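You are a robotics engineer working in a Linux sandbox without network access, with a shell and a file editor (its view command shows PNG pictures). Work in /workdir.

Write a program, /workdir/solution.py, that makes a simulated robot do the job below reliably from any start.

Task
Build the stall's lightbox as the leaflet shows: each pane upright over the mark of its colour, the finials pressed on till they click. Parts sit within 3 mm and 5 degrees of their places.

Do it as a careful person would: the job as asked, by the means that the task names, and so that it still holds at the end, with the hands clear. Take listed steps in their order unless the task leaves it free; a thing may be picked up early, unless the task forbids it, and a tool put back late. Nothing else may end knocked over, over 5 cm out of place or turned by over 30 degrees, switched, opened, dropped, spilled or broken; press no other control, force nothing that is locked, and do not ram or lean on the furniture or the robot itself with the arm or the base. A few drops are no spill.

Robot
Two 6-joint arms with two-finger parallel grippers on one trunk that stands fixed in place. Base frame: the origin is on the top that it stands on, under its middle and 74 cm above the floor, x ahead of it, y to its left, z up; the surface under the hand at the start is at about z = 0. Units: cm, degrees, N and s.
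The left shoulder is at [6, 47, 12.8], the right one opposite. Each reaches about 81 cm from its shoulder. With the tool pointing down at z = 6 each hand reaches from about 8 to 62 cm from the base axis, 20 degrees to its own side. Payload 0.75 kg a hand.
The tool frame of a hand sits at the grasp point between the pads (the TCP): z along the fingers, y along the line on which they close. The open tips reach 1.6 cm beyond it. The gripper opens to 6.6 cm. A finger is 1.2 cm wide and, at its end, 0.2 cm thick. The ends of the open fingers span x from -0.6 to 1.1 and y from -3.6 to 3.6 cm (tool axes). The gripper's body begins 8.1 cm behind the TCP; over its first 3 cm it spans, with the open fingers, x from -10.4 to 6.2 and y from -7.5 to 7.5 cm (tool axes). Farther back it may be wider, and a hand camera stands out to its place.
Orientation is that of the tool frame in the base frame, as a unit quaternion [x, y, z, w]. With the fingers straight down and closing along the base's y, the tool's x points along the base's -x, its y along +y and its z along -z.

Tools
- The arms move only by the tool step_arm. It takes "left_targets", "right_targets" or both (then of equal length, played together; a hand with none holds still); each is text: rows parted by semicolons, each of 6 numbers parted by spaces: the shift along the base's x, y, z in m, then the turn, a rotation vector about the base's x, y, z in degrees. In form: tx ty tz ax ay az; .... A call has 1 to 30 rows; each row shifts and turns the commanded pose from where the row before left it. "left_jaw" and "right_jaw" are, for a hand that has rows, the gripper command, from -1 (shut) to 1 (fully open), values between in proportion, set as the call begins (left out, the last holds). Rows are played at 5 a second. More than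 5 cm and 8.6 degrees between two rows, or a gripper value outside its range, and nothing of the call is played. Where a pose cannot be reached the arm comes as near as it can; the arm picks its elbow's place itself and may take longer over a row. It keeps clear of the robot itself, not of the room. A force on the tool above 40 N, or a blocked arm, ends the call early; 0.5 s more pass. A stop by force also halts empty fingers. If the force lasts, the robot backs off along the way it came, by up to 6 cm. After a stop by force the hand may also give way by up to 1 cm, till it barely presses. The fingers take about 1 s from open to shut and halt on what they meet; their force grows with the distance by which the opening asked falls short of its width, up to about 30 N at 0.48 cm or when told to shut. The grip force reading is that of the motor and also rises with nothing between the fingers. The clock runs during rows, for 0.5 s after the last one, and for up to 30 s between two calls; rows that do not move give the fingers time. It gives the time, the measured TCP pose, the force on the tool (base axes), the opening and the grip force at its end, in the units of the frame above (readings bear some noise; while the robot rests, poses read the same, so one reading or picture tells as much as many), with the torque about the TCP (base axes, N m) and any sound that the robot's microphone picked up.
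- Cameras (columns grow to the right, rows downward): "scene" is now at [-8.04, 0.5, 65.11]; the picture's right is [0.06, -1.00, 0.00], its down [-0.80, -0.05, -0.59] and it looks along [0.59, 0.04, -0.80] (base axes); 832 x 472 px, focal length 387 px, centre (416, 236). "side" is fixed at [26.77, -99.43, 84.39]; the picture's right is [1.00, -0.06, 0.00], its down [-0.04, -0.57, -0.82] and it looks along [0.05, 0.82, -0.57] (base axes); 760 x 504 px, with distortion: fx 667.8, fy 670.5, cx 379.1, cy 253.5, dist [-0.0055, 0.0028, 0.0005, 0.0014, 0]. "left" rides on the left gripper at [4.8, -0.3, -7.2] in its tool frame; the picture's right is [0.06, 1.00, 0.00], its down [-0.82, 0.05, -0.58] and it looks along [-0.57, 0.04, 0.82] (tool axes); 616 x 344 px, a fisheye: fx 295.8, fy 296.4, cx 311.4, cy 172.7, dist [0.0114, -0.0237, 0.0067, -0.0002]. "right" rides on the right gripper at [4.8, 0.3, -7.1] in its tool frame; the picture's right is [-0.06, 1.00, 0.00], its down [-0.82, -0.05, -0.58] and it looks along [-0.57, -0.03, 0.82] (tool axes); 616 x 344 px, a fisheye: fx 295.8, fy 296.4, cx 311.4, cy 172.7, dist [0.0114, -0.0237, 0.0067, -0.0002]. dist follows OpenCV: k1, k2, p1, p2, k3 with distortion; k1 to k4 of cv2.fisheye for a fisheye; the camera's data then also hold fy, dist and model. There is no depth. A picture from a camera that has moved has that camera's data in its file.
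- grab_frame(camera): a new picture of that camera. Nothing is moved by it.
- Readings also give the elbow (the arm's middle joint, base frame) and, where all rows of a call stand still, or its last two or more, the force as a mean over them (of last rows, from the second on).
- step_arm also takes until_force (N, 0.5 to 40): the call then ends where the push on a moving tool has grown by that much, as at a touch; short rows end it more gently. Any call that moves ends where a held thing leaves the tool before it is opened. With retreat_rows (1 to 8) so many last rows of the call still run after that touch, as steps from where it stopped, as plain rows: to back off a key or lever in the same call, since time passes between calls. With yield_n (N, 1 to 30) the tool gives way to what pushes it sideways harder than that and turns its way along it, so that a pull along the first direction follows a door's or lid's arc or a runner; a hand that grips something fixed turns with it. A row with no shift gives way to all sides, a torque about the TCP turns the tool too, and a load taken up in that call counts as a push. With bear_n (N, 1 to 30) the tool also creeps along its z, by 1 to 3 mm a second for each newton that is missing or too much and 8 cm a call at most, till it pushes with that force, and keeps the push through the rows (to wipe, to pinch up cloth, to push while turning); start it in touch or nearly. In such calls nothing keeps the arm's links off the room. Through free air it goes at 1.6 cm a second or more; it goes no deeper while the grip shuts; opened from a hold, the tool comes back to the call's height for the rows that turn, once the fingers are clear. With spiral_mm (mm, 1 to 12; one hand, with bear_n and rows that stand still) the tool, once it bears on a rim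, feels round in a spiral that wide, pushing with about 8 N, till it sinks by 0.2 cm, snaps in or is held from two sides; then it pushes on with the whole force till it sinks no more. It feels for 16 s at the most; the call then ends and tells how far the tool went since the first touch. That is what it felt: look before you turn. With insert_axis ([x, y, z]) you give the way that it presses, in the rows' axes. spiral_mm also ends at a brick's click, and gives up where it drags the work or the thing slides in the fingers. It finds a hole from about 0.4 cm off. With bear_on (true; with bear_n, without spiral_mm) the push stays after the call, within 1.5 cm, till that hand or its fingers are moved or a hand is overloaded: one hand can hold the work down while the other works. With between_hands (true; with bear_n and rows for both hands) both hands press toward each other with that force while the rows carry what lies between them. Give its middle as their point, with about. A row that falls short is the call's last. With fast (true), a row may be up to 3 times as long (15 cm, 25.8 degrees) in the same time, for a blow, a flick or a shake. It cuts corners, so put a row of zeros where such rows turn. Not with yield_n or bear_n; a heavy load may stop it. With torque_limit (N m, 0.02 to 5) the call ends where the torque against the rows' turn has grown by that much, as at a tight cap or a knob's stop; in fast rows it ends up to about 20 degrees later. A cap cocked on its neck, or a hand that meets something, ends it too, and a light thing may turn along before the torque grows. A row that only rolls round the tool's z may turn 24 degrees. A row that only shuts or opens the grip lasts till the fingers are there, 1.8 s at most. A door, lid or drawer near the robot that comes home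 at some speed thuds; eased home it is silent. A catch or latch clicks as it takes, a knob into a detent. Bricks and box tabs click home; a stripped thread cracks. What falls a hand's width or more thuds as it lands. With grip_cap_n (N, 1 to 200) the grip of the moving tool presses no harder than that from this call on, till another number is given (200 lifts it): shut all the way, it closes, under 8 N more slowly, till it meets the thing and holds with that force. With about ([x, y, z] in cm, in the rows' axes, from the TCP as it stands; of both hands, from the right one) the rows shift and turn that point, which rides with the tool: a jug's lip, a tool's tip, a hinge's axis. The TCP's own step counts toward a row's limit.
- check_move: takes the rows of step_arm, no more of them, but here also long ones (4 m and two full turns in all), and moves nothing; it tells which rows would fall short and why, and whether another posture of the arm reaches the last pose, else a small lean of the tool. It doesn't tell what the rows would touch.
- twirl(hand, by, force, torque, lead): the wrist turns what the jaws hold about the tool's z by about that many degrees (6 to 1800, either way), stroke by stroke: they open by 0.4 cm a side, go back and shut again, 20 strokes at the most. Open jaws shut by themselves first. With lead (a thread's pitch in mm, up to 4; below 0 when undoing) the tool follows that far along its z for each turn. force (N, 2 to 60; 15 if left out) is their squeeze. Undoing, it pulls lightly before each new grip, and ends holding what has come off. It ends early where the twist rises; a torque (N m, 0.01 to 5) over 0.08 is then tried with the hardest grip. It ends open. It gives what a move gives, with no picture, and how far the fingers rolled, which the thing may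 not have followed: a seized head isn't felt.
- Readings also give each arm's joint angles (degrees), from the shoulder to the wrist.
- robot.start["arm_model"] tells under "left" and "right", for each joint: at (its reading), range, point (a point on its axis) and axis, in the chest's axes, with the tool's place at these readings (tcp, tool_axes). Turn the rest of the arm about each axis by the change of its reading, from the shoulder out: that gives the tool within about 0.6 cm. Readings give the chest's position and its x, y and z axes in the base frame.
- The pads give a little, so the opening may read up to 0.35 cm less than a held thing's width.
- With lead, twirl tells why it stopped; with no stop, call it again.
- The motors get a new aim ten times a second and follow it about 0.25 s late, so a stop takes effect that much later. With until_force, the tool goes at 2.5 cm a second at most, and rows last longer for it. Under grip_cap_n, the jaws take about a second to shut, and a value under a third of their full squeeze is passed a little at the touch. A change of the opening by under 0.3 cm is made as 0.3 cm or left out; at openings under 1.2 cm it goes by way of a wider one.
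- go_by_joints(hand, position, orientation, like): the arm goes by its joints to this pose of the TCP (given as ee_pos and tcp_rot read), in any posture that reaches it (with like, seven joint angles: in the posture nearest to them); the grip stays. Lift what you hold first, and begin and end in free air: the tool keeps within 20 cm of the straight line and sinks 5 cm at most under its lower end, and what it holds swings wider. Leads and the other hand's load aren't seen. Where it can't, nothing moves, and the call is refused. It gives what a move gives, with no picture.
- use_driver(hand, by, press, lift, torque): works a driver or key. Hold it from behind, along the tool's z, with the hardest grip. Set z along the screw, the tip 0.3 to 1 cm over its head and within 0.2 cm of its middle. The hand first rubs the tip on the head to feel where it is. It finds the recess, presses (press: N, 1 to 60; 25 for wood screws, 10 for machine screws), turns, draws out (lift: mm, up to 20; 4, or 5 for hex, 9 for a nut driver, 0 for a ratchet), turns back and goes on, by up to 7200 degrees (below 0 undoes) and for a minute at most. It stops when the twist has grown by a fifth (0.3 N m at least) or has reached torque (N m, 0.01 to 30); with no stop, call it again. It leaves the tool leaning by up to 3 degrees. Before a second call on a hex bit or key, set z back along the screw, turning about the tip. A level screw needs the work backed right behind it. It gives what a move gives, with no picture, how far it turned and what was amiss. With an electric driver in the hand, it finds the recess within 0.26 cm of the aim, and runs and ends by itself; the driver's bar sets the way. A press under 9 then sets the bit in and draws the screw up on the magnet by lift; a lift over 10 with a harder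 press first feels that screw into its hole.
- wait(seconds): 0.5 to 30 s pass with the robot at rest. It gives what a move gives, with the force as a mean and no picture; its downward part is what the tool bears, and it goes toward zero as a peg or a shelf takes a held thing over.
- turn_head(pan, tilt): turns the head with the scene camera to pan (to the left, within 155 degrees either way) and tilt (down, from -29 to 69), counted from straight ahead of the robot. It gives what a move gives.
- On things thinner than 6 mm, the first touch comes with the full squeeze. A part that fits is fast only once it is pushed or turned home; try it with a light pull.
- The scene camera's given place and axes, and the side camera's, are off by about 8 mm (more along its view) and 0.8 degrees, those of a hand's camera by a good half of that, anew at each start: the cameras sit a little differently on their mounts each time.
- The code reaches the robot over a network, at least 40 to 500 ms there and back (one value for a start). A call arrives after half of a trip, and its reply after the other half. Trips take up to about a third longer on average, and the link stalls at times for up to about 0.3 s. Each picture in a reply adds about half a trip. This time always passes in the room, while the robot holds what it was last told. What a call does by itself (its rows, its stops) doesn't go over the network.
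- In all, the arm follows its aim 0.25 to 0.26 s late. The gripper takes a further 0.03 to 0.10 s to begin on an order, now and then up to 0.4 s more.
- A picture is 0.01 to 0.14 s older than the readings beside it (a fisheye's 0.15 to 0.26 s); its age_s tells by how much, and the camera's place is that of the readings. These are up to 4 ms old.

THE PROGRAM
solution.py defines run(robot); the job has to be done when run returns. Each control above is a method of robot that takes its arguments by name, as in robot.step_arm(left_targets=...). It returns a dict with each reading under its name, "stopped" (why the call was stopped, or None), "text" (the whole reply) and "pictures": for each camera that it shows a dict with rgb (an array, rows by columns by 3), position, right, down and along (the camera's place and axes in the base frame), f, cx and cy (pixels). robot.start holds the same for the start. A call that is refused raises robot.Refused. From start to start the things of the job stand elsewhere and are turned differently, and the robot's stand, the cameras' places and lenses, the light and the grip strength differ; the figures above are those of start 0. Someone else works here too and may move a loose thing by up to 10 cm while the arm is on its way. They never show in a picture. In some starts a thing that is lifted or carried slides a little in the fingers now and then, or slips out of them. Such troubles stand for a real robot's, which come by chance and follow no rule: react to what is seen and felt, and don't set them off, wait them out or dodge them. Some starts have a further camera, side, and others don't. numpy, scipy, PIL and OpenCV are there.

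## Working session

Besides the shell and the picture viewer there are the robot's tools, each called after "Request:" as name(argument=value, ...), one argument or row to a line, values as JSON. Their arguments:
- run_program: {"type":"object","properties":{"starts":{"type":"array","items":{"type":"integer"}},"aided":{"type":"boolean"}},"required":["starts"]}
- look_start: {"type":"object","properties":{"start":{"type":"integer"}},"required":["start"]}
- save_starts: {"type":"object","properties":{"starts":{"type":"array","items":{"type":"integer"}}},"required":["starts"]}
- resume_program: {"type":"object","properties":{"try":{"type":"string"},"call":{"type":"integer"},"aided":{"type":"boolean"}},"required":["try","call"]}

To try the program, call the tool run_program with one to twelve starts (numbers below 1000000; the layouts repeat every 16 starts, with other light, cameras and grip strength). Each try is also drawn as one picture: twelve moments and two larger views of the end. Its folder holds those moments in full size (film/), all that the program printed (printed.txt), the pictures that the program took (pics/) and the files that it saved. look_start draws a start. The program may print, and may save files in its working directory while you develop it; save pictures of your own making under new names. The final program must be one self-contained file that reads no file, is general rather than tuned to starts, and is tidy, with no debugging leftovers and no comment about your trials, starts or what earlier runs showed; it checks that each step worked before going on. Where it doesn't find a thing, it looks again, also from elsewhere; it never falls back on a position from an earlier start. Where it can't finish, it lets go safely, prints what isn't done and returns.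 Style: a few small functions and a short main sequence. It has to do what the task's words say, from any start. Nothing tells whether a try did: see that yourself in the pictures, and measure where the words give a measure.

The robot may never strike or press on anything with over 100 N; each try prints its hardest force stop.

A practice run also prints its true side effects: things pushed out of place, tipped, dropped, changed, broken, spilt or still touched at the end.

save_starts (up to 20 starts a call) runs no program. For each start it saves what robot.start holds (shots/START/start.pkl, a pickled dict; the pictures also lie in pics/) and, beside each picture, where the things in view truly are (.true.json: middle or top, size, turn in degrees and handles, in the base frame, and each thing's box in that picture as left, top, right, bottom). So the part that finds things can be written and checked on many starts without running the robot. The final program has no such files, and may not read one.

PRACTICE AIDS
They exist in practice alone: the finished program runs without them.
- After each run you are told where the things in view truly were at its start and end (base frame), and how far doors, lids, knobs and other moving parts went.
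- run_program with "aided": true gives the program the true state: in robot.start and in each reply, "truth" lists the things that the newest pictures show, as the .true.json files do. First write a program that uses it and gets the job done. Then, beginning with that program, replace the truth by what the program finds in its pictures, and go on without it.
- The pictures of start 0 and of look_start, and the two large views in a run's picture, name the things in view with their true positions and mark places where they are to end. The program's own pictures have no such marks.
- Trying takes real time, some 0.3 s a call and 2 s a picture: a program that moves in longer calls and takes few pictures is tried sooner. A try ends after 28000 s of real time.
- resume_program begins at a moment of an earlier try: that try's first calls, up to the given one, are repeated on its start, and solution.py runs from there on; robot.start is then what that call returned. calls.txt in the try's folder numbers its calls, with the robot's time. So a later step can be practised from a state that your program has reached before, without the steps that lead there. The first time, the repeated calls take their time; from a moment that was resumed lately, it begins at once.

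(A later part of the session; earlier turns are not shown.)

```bash
cd /workdir; cat src/a_geom.py src/b_arm.py src/c_parts.py
```

```text
"""Builds the stall lightbox: candle, posts, panes, roof, finials.

Units are cm and degrees. Poses are 4x4 matrices in the plinth's frame: its origin is on the
table under the plinth's middle, its axes run along the plinth's sides. The plinth also serves
as the target on which both arms and their cameras are calibrated.
"""
import collections
import contextlib
import copy
import functools
import itertools

import cv2
import numpy as np
from scipy.ndimage import gaussian_filter1d
from scipy.optimize import least_squares
from scipy.spatial import KDTree
from scipy.spatial.distance import cdist
from scipy.spatial.transform import Rotation

X, Y, Z = np.eye(3)
inv, norm = np.linalg.inv, np.linalg.norm


class Trouble(Exception):
    """A step did not work out."""


# ---------------------------------------------------------------- geometry

def shift(x=0.0, y=0.0, z=0.0):
    T = np.eye(4)
    T[:3, 3] = x, y, z
    return T


def turn(axis, degrees):
    """Turn about axis 0, 1 or 2; an array of angles gives an array of poses."""
    a = np.radians(degrees)
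    T = np.zeros(np.shape(a) + (4, 4)) + np.eye(4)
    i, j = (axis + 1) % 3, (axis + 2) % 3
    T[..., i, i] = T[..., j, j] = np.cos(a)
    T[..., j, i], T[..., i, j] = np.sin(a), -np.sin(a)
    return T


def nudge(v):
    """Pose from a shift and a rotation vector in degrees; rows of them give an array of poses."""
    v = np.array(v, float)
    T = np.zeros(v.shape[:-1] + (4, 4)) + np.eye(4)
    T[..., :3, :3], T[..., :3, 3] = Rotation.from_rotvec(v[..., 3:], degrees=True).as_matrix(), v[..., :3]
    return T


def unnudge(T):
    return np.r_[T[:3, 3], Rotation.from_matrix(T[:3, :3]).as_rotvec(degrees=True)]


def gap_between(A, B):
    """Shift and turn, in the outer axes, that take pose A to pose B."""
    return np.r_[B[:3, 3] - A[:3, 3], unnudge(B @ inv(A))[3:]]


def moved(T, v):
    """Pose T shifted, and turned about its own origin, in the outer axes."""
    return shift(*T[:3, 3]) @ nudge(v) @ shift(*-T[:3, 3]) @ T


def apply(T, points):
    """Points moved by a pose, or by each of an array of poses."""
    return np.asarray(points, float) @ np.swapaxes(T[..., :3, :3], -1, -2) + (T[:3, 3] if T.ndim == 2 else T[:, None, :3, 3])


def unit(v):
    return v / (norm(v, axis=-1, keepdims=True) + 1e-12)


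def angle(a, b):
    return np.degrees(np.arccos(np.clip(unit(a) @ unit(b), -1, 1)))


def heading(v):
    return np.degrees(np.arctan2(v[1], v[0]))


def box_distance(points, boxes):
    """Distances of points (..., 3) from boxes, each a pose and three half sizes: (..., boxes)."""
    T = np.array([b[0] for b in boxes])
    local = (points @ np.hstack(T[:, :3, :3])).reshape(points.shape[:-1] + (-1, 3))
    out = np.abs(local - np.einsum('bi,bij->bj', T[:, :3, 3], T[:, :3, :3])) - [b[1] for b in boxes]
    return norm(np.maximum(out, 0), axis=-1) + np.minimum(out.max(-1), 0)


DOWN = turn(1, 180)


# ---------------------------------------------------------------- the arms

SIDES = {'left': 1, 'right': -1}
SHOULDER = (6.0, 47.0, 12.8)
CRANK, UPPER_ARM, FOREARM, HAND = 5.955, 30.0, 30.0, 20.0
JOINT_RANGE = np.array([[-100, 120], [-70, 66], [22, 165], [-165, 165], [16, 121], [-168, 168]])
# By how many degrees each joint lags behind its aim.
FRICTION = np.array([0.33, 0.68, 0.45, 0.2, 0.12, 0.28])
OPEN, PAD = 6.6, 0.35
# Spheres (x, y, z, radius) in the tool frame: rail, motor and wrist, camera, bracket.
HAND_BALLS = np.array([[x, y, -9.9, 1.9] for x in (-1.3, 1.3) for y in (-5.7, -3, 0, 3, 5.7)]
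                      + [[0, 0, z, 3.8] for z in (-13, -16.5, -20)]
                      + [[5.2, 0, -8.2, 1.7], [3.6, 0, -10.5, 1.5], [-4.5, 0, -12.5, 2.4]]
                      + [[-7.9, y, z, 2.6] for y in (-0.8, 0.8) for z in (-10.7, -12.6)])
# The same for one finger, with y counted from its pad.
FINGER_BALLS = np.array([[0, 0.15, 1.1, 0.5], [0, 0.3, 0.3, 0.6], [0.3, 0.5, -0.8, 0.7], [-0.3, 0.5, -0.8, 0.7],
                         [0.6, 0.8, -2.2, 0.9], [-0.6, 0.8, -2.2, 0.9], [1.1, 1.2, -4, 1.2],
                         [-1.1, 1.2, -4, 1.2], [1.3, 1.6, -6.4, 1.7], [-1.3, 1.6, -6.4, 1.7]]) + [PAD, 0, 0, 0]
# How far joint zeros, the camera's mount and the arm's foot may be off.
CALIBRATION_SPREAD = np.r_[1.2, 1, 1, 2.5, 1.5, 1.5, [0.5] * 3, [0.5] * 3, 2, 1.5, 0.2, 0.3, 0.3, 1]


def links(side, q):
    """Poses of the shoulder, the elbow and the tool in the base frame, for one or many postures."""
    q = np.moveaxis(np.asarray(q, float), -1, 0)
    shoulder = shift(SHOULDER[0], side * SHOULDER[1], SHOULDER[2]) @ turn(2, -side * q[0]) @ turn(1, q[1])
    elbow = shoulder @ shift(CRANK, 0, UPPER_ARM) @ turn(1, q[2])
    wrist = elbow @ shift(z=FOREARM) @ turn(2, -side * q[3]) @ turn(1, q[4]) @ turn(2, -side * q[5])
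    return shoulder, elbow, wrist @ shift(z=HAND)


def joints(side, T):
    """The elbow-up postures for tool poses in the base frame; NaN where they are out of reach."""
    w = T[..., :3, 3] - HAND * T[..., :3, 2] - np.multiply(SHOULDER, (1, side, 1))
    x, y, z = np.moveaxis(w, -1, 0)
    upper, kink = np.hypot(CRANK, UPPER_ARM), np.arctan2(CRANK, UPPER_ARM)
    cos = (x * x + y * y + z * z - upper ** 2 - FOREARM ** 2) / (2 * upper * FOREARM)
    bend = np.arccos(np.where(np.abs(cos) <= 1, cos, np.nan))
    swing = np.arctan2(y, x)
    lean = np.arctan2(np.hypot(x, y), z) - np.arctan2(FOREARM * np.sin(bend), upper + FOREARM * cos)
    W = turn(1, -np.degrees(lean + bend)) @ turn(2, -np.degrees(swing)) @ T
    return np.degrees(np.stack([-side * swing, lean - kink, bend + kink, -side * np.arctan2(W[..., 1, 2], W[..., 0, 2]),
                                np.arccos(np.clip(W[..., 2, 2], -1, 1)),
                                -side * np.arctan2(W[..., 2, 1], -W[..., 2, 0])], -1))


def slack(q):
    """Degrees left to the nearest joint limit; those of a nearly straight elbow give little reach and count less.

    The wrist also has to keep off the axis round which the shoulder swings.
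    """
    spare = np.minimum((q - JOINT_RANGE[:, 0]) * [1, 1, 0.3, 1, 1, 1], JOINT_RANGE[:, 1] - q)
    lean, bend = np.radians(q[..., 1]), np.radians(q[..., 2])
    off_axis = UPPER_ARM * np.sin(lean) + CRANK * np.cos(lean) + FOREARM * np.sin(lean + bend)
    return np.nan_to_num(np.minimum(spare.min(-1), 2 * (off_axis - 8)), nan=-99)


def read_pose(reply, name):
    T = shift(*reply[name + '_ee_pos'])
    T[:3, :3] = Rotation.from_quat(reply[name + '_tcp_rot']).as_matrix()
    return T


def camera_pose(picture):
    T = shift(*picture['position'])
    T[:3, :3] = Rotation.from_matrix(np.column_stack([picture[k] for k in ('right', 'down', 'along')])).as_matrix()
    return T


def hand_balls(gap):
    finger = FINGER_BALLS + [0, gap / 2, 0, 0]
    return np.vstack([finger, finger * [1, -1, 1, 1], HAND_BALLS])


class Arm:
    """One arm: its calibrated kinematics, its commanded and measured joints, and what it holds."""

    def __init__(self, robot, name):
        self.robot, self.name, self.side = robot, name, SIDES[name]
        self.held, self.grip, self.open_view, self.partner = None, None, None, None
        self.at_work, self.clicks = False, 0
        self.read(robot.start)
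        self.aim, self.bias, self.base = self.q, np.zeros(6), np.eye(4)
        self.nominal_mount = inv(read_pose(robot.start, name)) @ camera_pose(robot.start['pictures'][name])
        self.error = np.zeros(18)
        self.sightings, self.finger_sightings = [], []

    def read(self, reply):
        told = np.array(reply[self.name + '_joint angles'])[[0, 1, 3, 4, 5, 6]]
        fine = joints(self.side, read_pose(reply, self.name))
        self.q = fine if np.abs(fine - told).max() < 1 else told
        self.gap = reply[self.name + '_finger_gap']
        self.force = np.array(reply[self.name + '_force'])
        if self.held:
            self.held.pose = self.tool() @ self.grip

    def foot(self, error=None):
        return nudge((self.error if error is None else error)[12:]) @ self.base

    def mount(self, error=None):
        return self.nominal_mount @ nudge((self.error if error is None else error)[6:12])

    def tool(self, q=None, error=None):
        q, error = self.q if q is None else q, self.error if error is None else error
        return self.foot(error) @ links(self.side, q + error[:6])[2]

    def posture(self, T):
        return joints(self.side, inv(self.foot()) @ T) - self.error[:6]

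    def balls(self, q, gap=None, load=None):
        """Centres (postures, n, 3) and radii (n) of spheres that cover the arm and a load."""
        hand = np.vstack([hand_balls(self.gap if gap is None else gap)] + ([] if load is None else [load]))
        sets = (np.array([[1.5, 0, z, 4.5] for z in (10, 17, 24, 30)]),
                np.array([[0, 0, z, 3.8] for z in (0, 5, 10, 15, 20, 25)]), hand)
        poses = links(self.side, np.atleast_2d(q) + self.error[:6])
        centres = [apply(self.foot() @ T, b[:, :3]) for T, b in zip(poses, sets)]
        return np.concatenate(centres, 1), np.vstack(sets)[:, 3]

    def play(self, postures, opening=None, **options):
        """Sends postures as rows, one after the other."""
        if (slack(np.array(postures)) < -3).any():
            raise Trouble('a pose is out of the %s arm\'s reach' % self.name)
        lead_in = np.linspace(self.aim, postures[0], int(np.abs(postures[0] - self.aim).sum() / 4) + 1, endpoint=False)
        plan = np.vstack([lead_in, postures])
        poses = links(self.side, plan)[2]
        rows = [' '.join('%.7f' % v for v in gap_between(a, b) / [100, 100, 100, 1, 1, 1])
                for a, b in zip(poses, poses[1:])]
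        if opening is not None:
            options[self.name + '_jaw'] = float(np.clip(2 * opening / OPEN - 1, -1, 1))
        for i in range(0, len(rows), 30):
            try:
                reply = self.robot.step_arm(**{self.name + '_targets': '; '.join(rows[i:i + 30])}, **options)
            except self.robot.Refused as refusal:
                self.aim = plan[i]
                raise Trouble('a move was refused: %s' % refusal)
            self.read(reply)
            self.partner.read(reply)
            sounds = reply['text'].partition('heard')[2]
            self.clicks += sounds.count('snap') + sounds.count('click') - sounds.count('pop')
            if reply['stopped'] or np.abs(self.q - plan[min(i + 30, len(rows))]).max() > 3 and 'out of reach' in reply['text']:
                self.aim = self.q
                raise Trouble('the %s arm was stopped: %s' % (self.name, reply['stopped'] or 'out of reach'))
        self.aim = np.array(postures[-1], float)

    def follow(self, corners, speed=1.0, **options):
        """Moves through postures along straight lines in joint space, easing in and out."""
        corners = np.vstack([self.aim, corners])
        dense = np.vstack([np.linspace(a, b, 40, endpoint=False) for a, b in zip(corners, corners[1:])] + [corners[-1]])
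        T = links(self.side, dense)[2]
        turned = np.degrees(norm(np.diff(T[:, :3, :3], axis=0), axis=(1, 2))) / np.sqrt(2)
        cost = np.max([norm(np.diff(T[:, :3, 3], axis=0), axis=1) / 3.5, turned / 6.4,
                       np.abs(np.diff(dense, axis=0)).max(1) / 9], axis=0)
        way = np.r_[0, np.cumsum(cost + 1e-9)] / speed
        steps = np.r_[0.5, np.ones(max(0, int(np.ceil(way[-1] - 1)))), 0.5]
        marks = np.cumsum(steps) / steps.sum() * way[-1]
        self.play(np.column_stack([np.interp(marks, way, column) for column in dense.T]), **options)
        self.bias = self.aim - self.q - 0.7 * FRICTION * np.clip((corners[-1] - corners[-2]) / 2, -1, 1)

    def creep(self, T, learn=0.6, **options):
        """Moves the tool along a straight line, leading each joint by its friction.

        In free air, `learn` is the share of the miss at the end that corrects later moves.
        """
        start = self.tool()
        v = gap_between(start, T)
        rows = int(np.ceil(max(2, norm(v[:3]) / 0.8 + 1.5, norm(v[3:]) / 3)))
        shares = np.linspace(0, 1, rows + 1)
        path = self.posture(np.array([moved(start, v * s) for s in shares + 0.3 * shares * (1 - shares)]))
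        way = np.clip(np.diff(path, axis=0) * rows / 0.12, -1, 1)
        self.play(path[1:] + self.bias + FRICTION * way, **options)
        self.bias = self.bias + learn * np.clip(path[-1] - self.q, -1, 1)

    def settle(self, T, held=np.eye(4), within=0.07):
        """Creeps till the tool, or a point that rides with it, stands over its goal."""
        for _ in range(4):
            self.creep(T)
            miss = gap_between(self.tool() @ held, T @ held)
            if norm(miss[:3] * [1, 1, 0.5]) < within:
                return

    def jaws(self, opening):
        self.play([self.aim] * int(2 + abs(opening - self.gap)), opening)


# ---------------------------------------------------------------- the kit

BOARD_TOP, PLINTH_TOP = 0.8, 3.9
BOARD_HALF, PLINTH_HALF, PITCH = (16.0, 40.0), 7.4, 5.45
TENON, POST_BODY, PIN, ROOF_PLATE = 1.6, 12.6, 1.9, 0.8
PANE_SIZE = (0.4, 10.0, 12.5)
EAVES = PLINTH_TOP + POST_BODY
COLOURS = ('pink', 'yellow', 'orange', 'green')
WIDTH = {'candle': 3.8, 'post': 1.8, 'pane': 0.4, 'roof': 2.05, 'finial': 1.7}


def block(x, y, z0, z1, at=(0, 0)):
    """A box with half sizes x and y that reaches from z0 to z1."""
    return shift(at[0], at[1], (z0 + z1) / 2), np.array([x, y, (z1 - z0) / 2])


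# A part's origin is the middle of its foot, with z up when it is in place.
BLOCKS = {
    'candle': [block(1.8, 1.8, 0, 4.6), block(0.5, 0.5, 4.6, 6.7)],
    'post': [block(0.9, 0.9, TENON, TENON + POST_BODY), block(0.57, 0.57, 0, TENON),
             block(0.3, 0.3, TENON + POST_BODY, TENON + POST_BODY + PIN)],
    'pane': [block(PANE_SIZE[0] / 2, PANE_SIZE[1] / 2, 0, PANE_SIZE[2])],
    'roof': [block(7.5, 7.5, 0, ROOF_PLATE), block(3.8, 3.8, ROOF_PLATE, 1.6), block(2.2, 2.2, 1.6, 3.0),
             block(0.9, 0.9, 3.0, 5.4)],
    'finial': [block(0.8, 0.8, 0, 2.6)],
}


def cuboid(box):
    return apply(box[0], np.array(list(itertools.product((-1, 1), repeat=3))) * box[1])


def lathe(*profile):
    """Vertices of a round solid from pairs of radius and height."""
    return np.vstack([(turn(2, np.arange(20) * 18.0) @ [r, 0, z, 1])[:, :3] for r, z in profile])


# The convex solids whose outlines are looked for, with their paint.
SOLIDS = {
    'candle': [(lathe((1.9, 0), (1.9, 4.5)), 'wax'), (lathe((0.3, 4.7), (0.57, 5.3), (0.47, 5.9), (0.08, 6.7)), 'flame')],
    'post': [(cuboid(BLOCKS['post'][0]), 'wood'), (cuboid(BLOCKS['post'][1]), 'wood'),
             (lathe((0.35, 14.2), (0.35, 15.75), (0.17, 16.1)), 'brass')],
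    'pane': [(cuboid(BLOCKS['pane'][0]), None)],
    'roof': [(cuboid(block(7.45, 7.45, 0, 0.7)), 'red'), (lathe((1.03, 3.0), (1.03, 4.4), (0.7, 5.4)), 'brass')],
    'finial': [(lathe((0.85, 0), (0.85, 1.6), (0.55, 2.15), (0.12, 2.6)), 'brass')],
}


class Part:
    def __init__(self, kind, pose, colour=None):
        self.kind, self.pose, self.colour = kind, pose, colour
        self.placed = self.examined = self.clicked = False
        self.origin, self.tries = pose, 0
        self.spread = np.r_[0.5, 0.5, 0.1, 1, 1, 3]

    def edges(self, view):
        boxes = self.boxes() + self.holder()
        return [(*silhouette(view, self.pose, vertices), paint or self.colour, boxes[:k] + boxes[k + 1:])
                for k, (vertices, paint) in enumerate(SOLIDS[self.kind])]

    def __str__(self):
        return '%s %s' % (self.colour, self.kind) if self.kind == 'pane' else self.kind

    def boxes(self):
        return [(self.pose @ T, half) for T, half in BLOCKS[self.kind]]

    def holder(self):
        """A list with the box in which a post or a pane stands, if it is upright on the board."""
        if self.kind not in HOLDERS or self.pose[2, 2] < 0.9 or self.pose[2, 3] > BOARD_TOP + 0.8:
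            return []
        T, half = HOLDERS[self.kind]
        return [(shift(*self.middle[:2], BOARD_TOP) @ turn(2, heading(self.pose[:, 0])) @ T, half)]

    @property
    def middle(self):
        return self.boxes()[0][0][:3, 3]

    def balls(self, grip):
        """Spheres that cover the part, in the frame of a tool that holds it with that grip."""
        rows = []
        for T, half in BLOCKS[self.kind]:
            r = np.clip(half.min(), 0.7, 1.8)
            axes = [np.linspace(-1, 1, int(np.ceil(h / r / 1.2))) * (h - r) if h > 1.2 * r else [0] for h in half]
            rows += [np.r_[apply(grip @ T, p), r] for p in itertools.product(*axes)]
        return np.array(rows)


FLOOR = [block(100, 150, -10, 0), block(*BOARD_HALF, 0, BOARD_TOP)]
FURNITURE = [block(7.8, 7.8, 0, PLINTH_TOP),
             (shift(17, 0, 0) @ turn(1, 32) @ shift(3, 0, 16), np.array([3, 24, 16])),
             block(5, 150, 0, 120, (40, 0)), block(13, 11, 0, 9, (-2, -54))]
MAST = shift(0, 0, 0) @ turn(1, -9) @ shift(z=35), np.array([4, 4, 35])
HOLDERS = {'post': block(1.25, 1.25, 0, 1.9), 'pane': block(1.0, 3.9, 0, 2.0)}
# Room that is kept free as long as it is not known where the parts stand.
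UNKNOWN = block(BOARD_HALF[0], BOARD_HALF[1], 0, 17.2)
QUARTERS = turn(2, np.arange(4) * 90.0)
CORNERS = QUARTERS @ shift(-PITCH, -PITCH, PLINTH_TOP - TENON)
```

```bash
cd /workdir; cat src/d_vision.py
```

```text
# ---------------------------------------------------------------- seeing

FIXED = np.full(6, 1e-4)
# How far a colour may stray from a paint, and the paint's shades from shadow to gloss, relative to white.
PAINTS = {
    'red': (0.24, [(0.42, 0.05, 0.05), (0.82, 0.17, 0.15), (0.82, 0.48, 0.44)]),
    'brass': (0.2, [(0.3, 0.19, 0.04), (0.8, 0.57, 0.12), (1.1, 0.98, 0.45)]),
    'wax': (0.2, [(0.45, 0.4, 0.32), (1.14, 1.12, 1.06)]),
    'flame': (0.2, [(0.45, 0.33, 0.12), (0.85, 0.7, 0.33), (1.05, 0.98, 0.55)]),
    'wood': (0.12, [(0.06, 0.025, 0.015), (0.2, 0.09, 0.05), (0.42, 0.25, 0.17)]),
    'black': (0.15, [(0, 0, 0), (0.25, 0.25, 0.25)]),
    'pink': (0.15, [(0.35, 0.13, 0.12), (0.5, 0.27, 0.3), (0.95, 0.64, 0.76), (1.04, 0.84, 0.97)]),
    'yellow': (0.18, [(0.44, 0.3, 0.11), (0.62, 0.54, 0.26), (0.95, 0.88, 0.47), (1.1, 1.06, 0.72)]),
    'orange': (0.18, [(0.42, 0.19, 0.04), (0.66, 0.38, 0.11), (0.97, 0.7, 0.24), (1.0, 0.8, 0.45), (1.12, 0.92, 0.44)]),
    'green': (0.2, [(0.22, 0.28, 0.07), (0.55, 0.76, 0.35), (0.86, 1.03, 0.64)]),
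}


@functools.cache
def paint_table(paint):
    tolerance, shades = PAINTS[paint]
    colours = np.indices((64, 64, 64)).reshape(3, -1).T / 50
    shades = np.linspace(shades[:-1], shades[1:], 12).reshape(-1, 3)
    dim = np.eye(3) - 0.4 / 3
    stray = KDTree(shades @ dim).query(colours @ dim)[0]
    return np.float32(np.clip(1.15 - stray / tolerance, 0, 1)).reshape(64, 64, 64)


def likeness(rgb, paint):
    """How well white-balanced colours match a paint, from 0 to 1."""
    cell = np.clip(rgb * 50 + 0.5, 0, 63).astype(int)
    return paint_table(paint)[cell[..., 0], cell[..., 1], cell[..., 2]]


def sample(image, pixels):
    flat = np.float32(pixels).reshape(-1, 2)
    flat = np.pad(flat, ((0, -len(flat) % 1000 + 1000), (0, 0))).reshape(-1, 1000, 2)
    found = cv2.remap(image, flat, None, cv2.INTER_LINEAR, borderMode=cv2.BORDER_REPLICATE)
    return found.reshape((-1,) + image.shape[2:])[:pixels.size // 2].reshape(pixels.shape[:-1] + image.shape[2:])


class View:
    """A white-balanced picture with the pose of its camera."""

    def __init__(self, picture, pose, spread, arm=None):
        rgb = np.float32(picture['rgb'])
        few = rgb[::4, ::4].reshape(-1, 3)
        self.rgb = rgb / np.median(few[few.min(1) >= np.percentile(few.min(1), 84)], axis=0)
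        self.pose, self.spread, self.arm = pose, np.array(spread, float), arm
        self.focal = np.array([picture['f'], picture.get('fy', picture['f'])])
        self.centre = np.array([picture['cx'], picture['cy']])
        self.bend = np.r_[picture['dist'][3::-1], 1] if picture.get('model') == 'fisheye' else None
        self.balls, self.fingers = np.zeros((0, 4)), np.zeros(rgb.shape[:2], np.uint8)
        self.carried, self.maps = {}, {}

    def of(self, thing):
        """This view, its camera moved along with a thing that has been carried on since."""
        view = copy.copy(self)
        view.pose = self.carried.get(thing, np.eye(4)) @ self.pose
        return view

    def cover_fingers(self, mount, gap):
        """Marks where the camera's own fingers are in the picture."""
        corners = np.vstack([FINGERTIP, FINGER_REST]) + [0, gap / 2, 0]
        rim = np.linspace(corners, np.roll(corners, -1, axis=0), 5, axis=1).reshape(-1, 3)
        self.fingers = np.zeros_like(self.fingers)
        for mirror in (1, -1):
            polygon = [np.int32(self.pixels(apply(self.pose @ inv(mount), rim * [1, mirror, 1])))]
            cv2.polylines(cv2.fillPoly(self.fingers, polygon, 1), polygon, True, 1, 7)

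    @property
    def eye(self):
        return self.pose[:3, 3]

    def pixels(self, points):
        v = (points - self.eye) @ self.pose[:3, :3]
        if self.bend is None:
            return v[..., :2] / np.maximum(v[..., 2:], 1e-3) * self.focal + self.centre
        t = np.arctan2(norm(v[..., :2], axis=-1), v[..., 2])
        return unit(v[..., :2]) * (t * np.polyval(self.bend, np.minimum(t * t, 2)))[..., None] * self.focal + self.centre

    def rays(self, pixels):
        w = (np.asarray(pixels, float) - self.centre) / self.focal
        r = norm(w, axis=-1, keepdims=True)
        t = np.arctan(r) if self.bend is None else r
        for _ in range(0 if self.bend is None else 5):
            t = r / np.polyval(self.bend, t * t)
        return np.concatenate([unit(w) * np.sin(t), np.cos(t)], -1) @ self.pose[:3, :3].T

    def on_level(self, pixels, z):
        rays = self.rays(pixels)
        return self.eye + rays * (z - self.eye[2]) / np.minimum(rays[..., 2:], -1e-3)

    def painted(self, paint, blur=0.0):
        """Where the picture shows a paint (without one, the picture itself), blurred by about so many pixels."""
        blur = 1.5 ** round(np.log(np.clip(blur, 0.2, 12)) / np.log(1.5))
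        if len(self.maps) > 12:
            self.maps.clear()
        if (paint, 0) not in self.maps:
            self.maps[paint, 0] = likeness(self.rgb, paint) if paint else self.rgb
        if (paint, blur) not in self.maps:
            self.maps[paint, blur] = cv2.GaussianBlur(self.maps[paint, 0], (0, 0), blur)
        return self.maps[paint, blur]

    def frames(self, pixels):
        """Which pixels lie in the picture, beside the camera's own fingers."""
        inside = ((pixels > 5) & (pixels < np.array(self.rgb.shape[1::-1]) - 6)).all(-1)
        return inside & (sample(self.fingers, pixels) == 0) & ((self.bend is None) | (norm(pixels - self.centre, axis=-1) < 300))

    def shows(self, points, boxes=()):
        """Which points are in the picture and not behind an arm or a box."""
        return self.frames(self.pixels(points)) & ~hidden(self.eye, points, self.balls, boxes)


def hidden(eye, points, balls, boxes):
    """Which points lie behind a sphere or a box, as seen from the eye."""
    rays, ranges = unit(points - eye), norm(points - eye, axis=1)[:, None]
    to_ball = balls[:, :3] - eye
    along = rays @ to_ball.T
    behind = ((along > 0) & (along < ranges + 0.3) & ((to_ball ** 2).sum(1) - along ** 2 < balls[:, 3] ** 2)).any(1)
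    if not boxes:
        return behind
    T, half = np.array([b[0] for b in boxes]), np.array([b[1] for b in boxes]) - 0.04
    local = np.einsum('bi,bij->bj', eye - T[:, :3, 3], T[:, :3, :3])
    slope = 1 / ((rays @ np.hstack(T[:, :3, :3])).reshape(len(points), -1, 3) + 1e-9)
    near, far = (-half - local) * slope, (half - local) * slope
    enter, leave = np.minimum(near, far).max(2), np.maximum(near, far).min(2)
    return behind | ((enter < leave) & (enter > 0) & (enter < ranges - 0.1)).any(1)


def along_edges(view, pose, starts, ends, spacing=4.0):
    """Points about `spacing` pixels apart on edges, and the edges' directions there."""
    lengths = norm(view.pixels(apply(pose, ends)) - view.pixels(apply(pose, starts)), axis=1)
    reach = np.r_[0, np.cumsum(np.minimum(lengths, 400))]
    marks = np.arange(spacing / 2, reach[-1], spacing)
    i = np.searchsorted(reach, marks) - 1
    share = (marks - reach[i]) / (reach[i + 1] - reach[i])
    keep = (lengths[i] < 12) | (np.minimum(share, 1 - share) * lengths[i] > 2)
    return (starts[i] + share[:, None] * (ends - starts)[i])[keep], unit(ends - starts)[i][keep]


def silhouette(view, pose, vertices):
    """Edges round a convex solid as the camera sees it, with the solid on their right in the picture."""
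    v = apply(inv(view.pose) @ pose, vertices)
    ahead = unit(unit(v).mean(0))
    right = unit(np.cross(Y, ahead))
    flat = np.c_[v @ right, v @ np.cross(ahead, right)] / (v @ ahead)[:, None]
    hull = cv2.convexHull(np.float32(flat * 1000), returnPoints=False)[:, 0]
    return vertices[hull], vertices[np.roll(hull, -1)]


def normals_in(view, points, directions):
    """Pixels of edge points, and the normals there that point away from the edge's right."""
    pixels = view.pixels(points)
    tangents = unit(view.pixels(points + 0.02 * directions) - pixels)
    return pixels, tangents[:, ::-1] * [1, -1]


def outline(view, thing, others=()):
    """The thing's visible edges: (points in its own frame, directions, paint on their right) each."""
    found = []
    for starts, ends, paint, boxes in thing.edges(view):
        points, directions = along_edges(view, thing.pose, starts, ends)
        if len(points):
            seen = view.shows(apply(thing.pose, points), boxes + [b for o in others if o is not thing for b in o.boxes()])
            if seen.any():
                found.append((points[seen], directions[seen], paint))
    return found


def trace(view, thing, others, reach):
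    """Finds the thing's edges within `reach` pixels: points, pixels found, normals, and how many were sought."""
    found, sought = [(np.zeros((0, 3)), np.zeros((0, 2)), np.zeros((0, 2)))], 0
    steps = np.arange(-reach - 3, reach + 3.01, 0.5)
    for points, directions, paint in outline(view, thing, others):
        pixels, normals = normals_in(view, apply(thing.pose, points), directions @ thing.pose[:3, :3].T)
        line = pixels[:, None] + steps[:, None] * normals[:, None]
        profile = np.mean([sample(view.rgb, line + d * normals[:, None, ::-1] * [1, -1]) for d in (-1.3, 0, 1.3)], axis=0)
        # The lens blurs linear light, so an edge lies where that changes fastest.
        sharp, slope = (norm(gaussian_filter1d(p, 1.6, axis=1, order=1), axis=2) for p in (profile ** 2.2, profile))
        match = likeness(profile, paint)
        before, at, after = sharp[:, 4:-6], sharp[:, 5:-5], sharp[:, 6:-4]
        inside, outside = np.maximum(match[:, :-10], match[:, 1:-9]), np.minimum(match[:, 8:-2], match[:, 10:])
        step = inside - outside * (0.3 if paint == 'wax' else 1)
        score = (at >= before) * (at > after) * step * np.minimum(slope[:, 5:-5] / 0.03, 1)
        rows, best = np.arange(len(points)), (score * (1 - 0.4 * (steps[5:-5] / reach) ** 2)).argmax(1)
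        a, b, c = before[rows, best], at[rows, best], after[rows, best]
        offset = steps[5 + best] + 0.25 * (a - c) / np.minimum(a - 2 * b + c, -1e-9)
        good = score[rows, best] > 0.25
        found.append((points[good], (pixels + offset[:, None] * normals)[good], normals[good]))
        sought += len(points)
    return [np.vstack(column) for column in zip(*found)] + [sought]


def adjust(views, things, others=(), reaches=(6, 3, 2)):
    """Moves cameras and things, within their spreads, till the things' edges fit the pictures.

    Each gets `doubt`, the covariance of its pose; each thing also `fit`, the share of its edge
    points that lie on an edge in the pictures, and `support`, their number.
    """
    items = list(views) + list(things)
    begin = [item.pose for item in items]
    prior = [inv(np.diag(i.spread ** 2) if np.ndim(i.spread) == 1 else i.spread) for i in items]
    slots = {id(item): slice(6 * k, 6 * k + 6) for k, item in enumerate(items)}
    for reach in reaches:
        traced = [(v, t, *trace(v.of(t), t, list(things) + list(others), reach)) for v in views for t in things]
        for _ in range(3):
            H, g = np.zeros((6 * len(items),) * 2), np.zeros(6 * len(items))
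            for item, start, weight in zip(items, begin, prior):
                s = slots[id(item)]
                H[s, s], g[s] = weight, weight @ gap_between(item.pose, start)
            hits = {id(t): np.zeros(2) for t in things}
            for view, thing, points, targets, normals, sought in traced:
                P = apply(thing.pose, points)
                at = view.of(thing).pixels(P + np.vstack([np.zeros(3), np.eye(3) * 0.01])[:, None])
                miss = ((targets - at[0]) * normals).sum(1)
                slope = ((at[1:] - at[0]) * normals).sum(2).T / 0.01
                J = np.zeros((len(P), len(g)))
                for item, sign in ((thing, 1), (view, -1)):
                    J[:, slots[id(item)]] = sign * np.c_[slope, np.radians(np.cross(P - item.pose[:3, 3], slope))]
                weight = 2.5 / (1 + len(P) / 80) / (1 + (miss / (0.3 * reach)) ** 2)
                # An outline may also look evenly swollen or shrunk by a fraction of a pixel.
                swell, firmness = J.T @ weight, weight.sum() + 10
                H += J.T @ (J * weight[:, None]) - np.outer(swell, swell) / firmness
                g += J.T @ (miss * weight) - swell * (miss @ weight) / firmness
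                hits[id(thing)] += (np.abs(miss) < 1.3).sum(), sought
            step = np.linalg.solve(H, g)
            for item in items:
                item.pose = moved(item.pose, step[slots[id(item)]])
    covariance = inv(H)
    for item in items:
        item.doubt = covariance[slots[id(item)], slots[id(item)]]
    for thing in things:
        thing.support, thing.fit = hits[id(thing)][0], hits[id(thing)][0] / max(1, hits[id(thing)][1])


def contrast(views, thing, others, poses, depth):
    """For poses near its own, how much more the thing's paint shows just inside its edges than just outside."""
    total, count = np.zeros(len(poses)), 1e-9
    for view in (v.of(thing) for v in views):
        for points, directions, paint in outline(view, thing, others):
            step = len(points) // 40 + 1
            rays = points[::step] - apply(inv(thing.pose), view.eye)
            out = depth * unit(np.cross(directions[::step], rays))
            blur = 0.5 * depth * view.focal[0] / norm(rays, axis=1).mean()
            pixels = view.pixels(apply(poses, np.vstack([points[::step] - out, points[::step] + out])))
            inside, outside = np.split(sample(view.painted(paint, blur), pixels), 2, axis=1)
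            if paint == 'wax':
                # Wax is nearly as white as the board, so any change of shade counts.
                change = norm(np.subtract(*np.split(sample(view.painted(None, blur), pixels), 2, axis=1)), axis=2)
                outside = outside * np.exp(-change / 0.25)
            total, count = total + step * (inside - outside).sum(1), count + step * len(rays)
    return total / count


def search(views, thing, others, ways, depths=(0.7, 0.4, 0.2)):
    """Moves a thing to where it stands out best; `ways` are rows of shift and turn, each a likely move."""
    start, best, random = thing.pose, np.zeros((1, len(ways))), np.random.default_rng(0)
    for k, depth in enumerate(depths):
        cloud = np.vstack([best, random.choice(best, 500) + random.normal(size=(500, len(ways))) * 0.4 ** k])
        poses = moved(start, cloud @ ways)
        score = contrast(views, thing, others, poses, depth) - 0.012 * (cloud ** 2).sum(1)
        best, thing.pose = cloud[np.argsort(-score)[:8]], poses[score.argmax()]
    return score.max()


def grid(step, *extents):
    """Shifts a step apart, up to these extents along x, y and z."""
    return np.array(list(itertools.product(*[np.arange(-int(e / step), int(e / step) + 1) * step for e in extents])))


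def square(half_x, half_y, z, T=np.eye(4), inward=True):
    """Edges of a level rectangle; seen from above, its inside (or else its outside) is on their right."""
    corners = apply(T, [[half_x, half_y, z], [half_x, -half_y, z], [-half_x, -half_y, z], [-half_x, half_y, z]])
    corners = corners if inward else corners[::-1]
    return corners, np.roll(corners, -1, axis=0)


class Plinth:
    """The plinth as a target: the edges of its colour marks, its sockets and its far corners."""
    pose, spread, placed = np.eye(4), FIXED, True

    def boxes(self):
        return [block(PLINTH_HALF, PLINTH_HALF, 0, PLINTH_TOP)]

    def edges(self, view):
        pieces = []
        for Q in turn(2, np.arange(4) * 90.0):
            far = apply(inv(self.pose @ Q), view.eye)[0] < 5
            starts, ends = square(0.545, 3.57, PLINTH_TOP, Q @ shift(6.59), False)
            pieces += [(starts[[0, 1, 3]], ends[[0, 1, 3]]) if far else (starts, ends),
                       square(0.66, 0.66, PLINTH_TOP, Q @ shift(PITCH, PITCH), False)]
            if far:
                rim = apply(Q, [[PLINTH_HALF, y, PLINTH_TOP] for y in (PLINTH_HALF, 4, -4, -PLINTH_HALF)])
                pieces.append((rim[::2], rim[1::2]))
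        return [(*map(np.vstack, zip(*pieces)), 'red', [])]


class Building(Plinth):
    """The plinth and the parts that are on it, as one target; only posts and roof add edges to it."""

    def __init__(self, parts):
        self.parts = parts

    def boxes(self, *but):
        return super().boxes() + [box for part in self.parts if part not in but for box in part.boxes()]

    def edges(self, view):
        pieces = [(*edge[:3], self.boxes()[1:]) for edge in super().edges(view)]
        for part in (part for part in self.parts if part.kind in ('post', 'roof')):
            around = self.boxes(part)
            pieces += [(apply(part.pose, starts), apply(part.pose, ends), paint, boxes + around)
                       for starts, ends, paint, boxes in part.edges(view)]
        return pieces


# The outline of a fingertip as its own camera sees it, in the tool frame, with y counted from the pad.
FINGERTIP = np.array([[1.32, 0.81, -0.31], [0.89, 0.0, 1.71], [-0.1, -0.04, 1.63], [-0.86, 0.12, -1.01]])
FINGER_REST = np.array([[-2.6, 0.3, -7], [-1, 7, -7.5], [3.6, 7, -5], [2.8, 3.4, -2.4], [1.9, 1.8, -2.3]])


class Fingertips:
    spread = np.r_[[0.8] * 3, [0.5] * 3]

    def __init__(self, pose, gap):
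        self.pose, self.gap = pose, gap

    def boxes(self):
        return []

    def edges(self, view):
        line = FINGERTIP + [0, self.gap / 2, 0]
        other = line[::-1] * [1, -1, 1]
        return [(np.vstack([line[1:], other[1:]]), np.vstack([line[:-1], other[:-1]]), 'black', [])]


def pose_miss(predicted, seen, doubt):
    return np.linalg.solve(np.linalg.cholesky(doubt), gap_between(predicted, seen))


def calibrate(arm):
    """Fits the arm's joint zeros, camera mount and foot to all that its camera has seen."""
    play = np.diag(np.r_[[0.1] * 3, [0.25] * 3] ** 2)

    def misses(error):
        mount = arm.mount(error)
        cameras = arm.tool(np.array([q for q, _, _ in arm.sightings]), error) @ mount
        return np.concatenate([error / CALIBRATION_SPREAD]
                              + [pose_miss(T, seen, doubt + play) for T, (_, seen, doubt) in zip(cameras, arm.sightings)]
                              + [pose_miss(inv(mount), seen, doubt + play / 25) for seen, doubt in arm.finger_sightings])

    arm.error = least_squares(misses, arm.error, loss='soft_l1', f_scale=2, max_nfev=25).x
```

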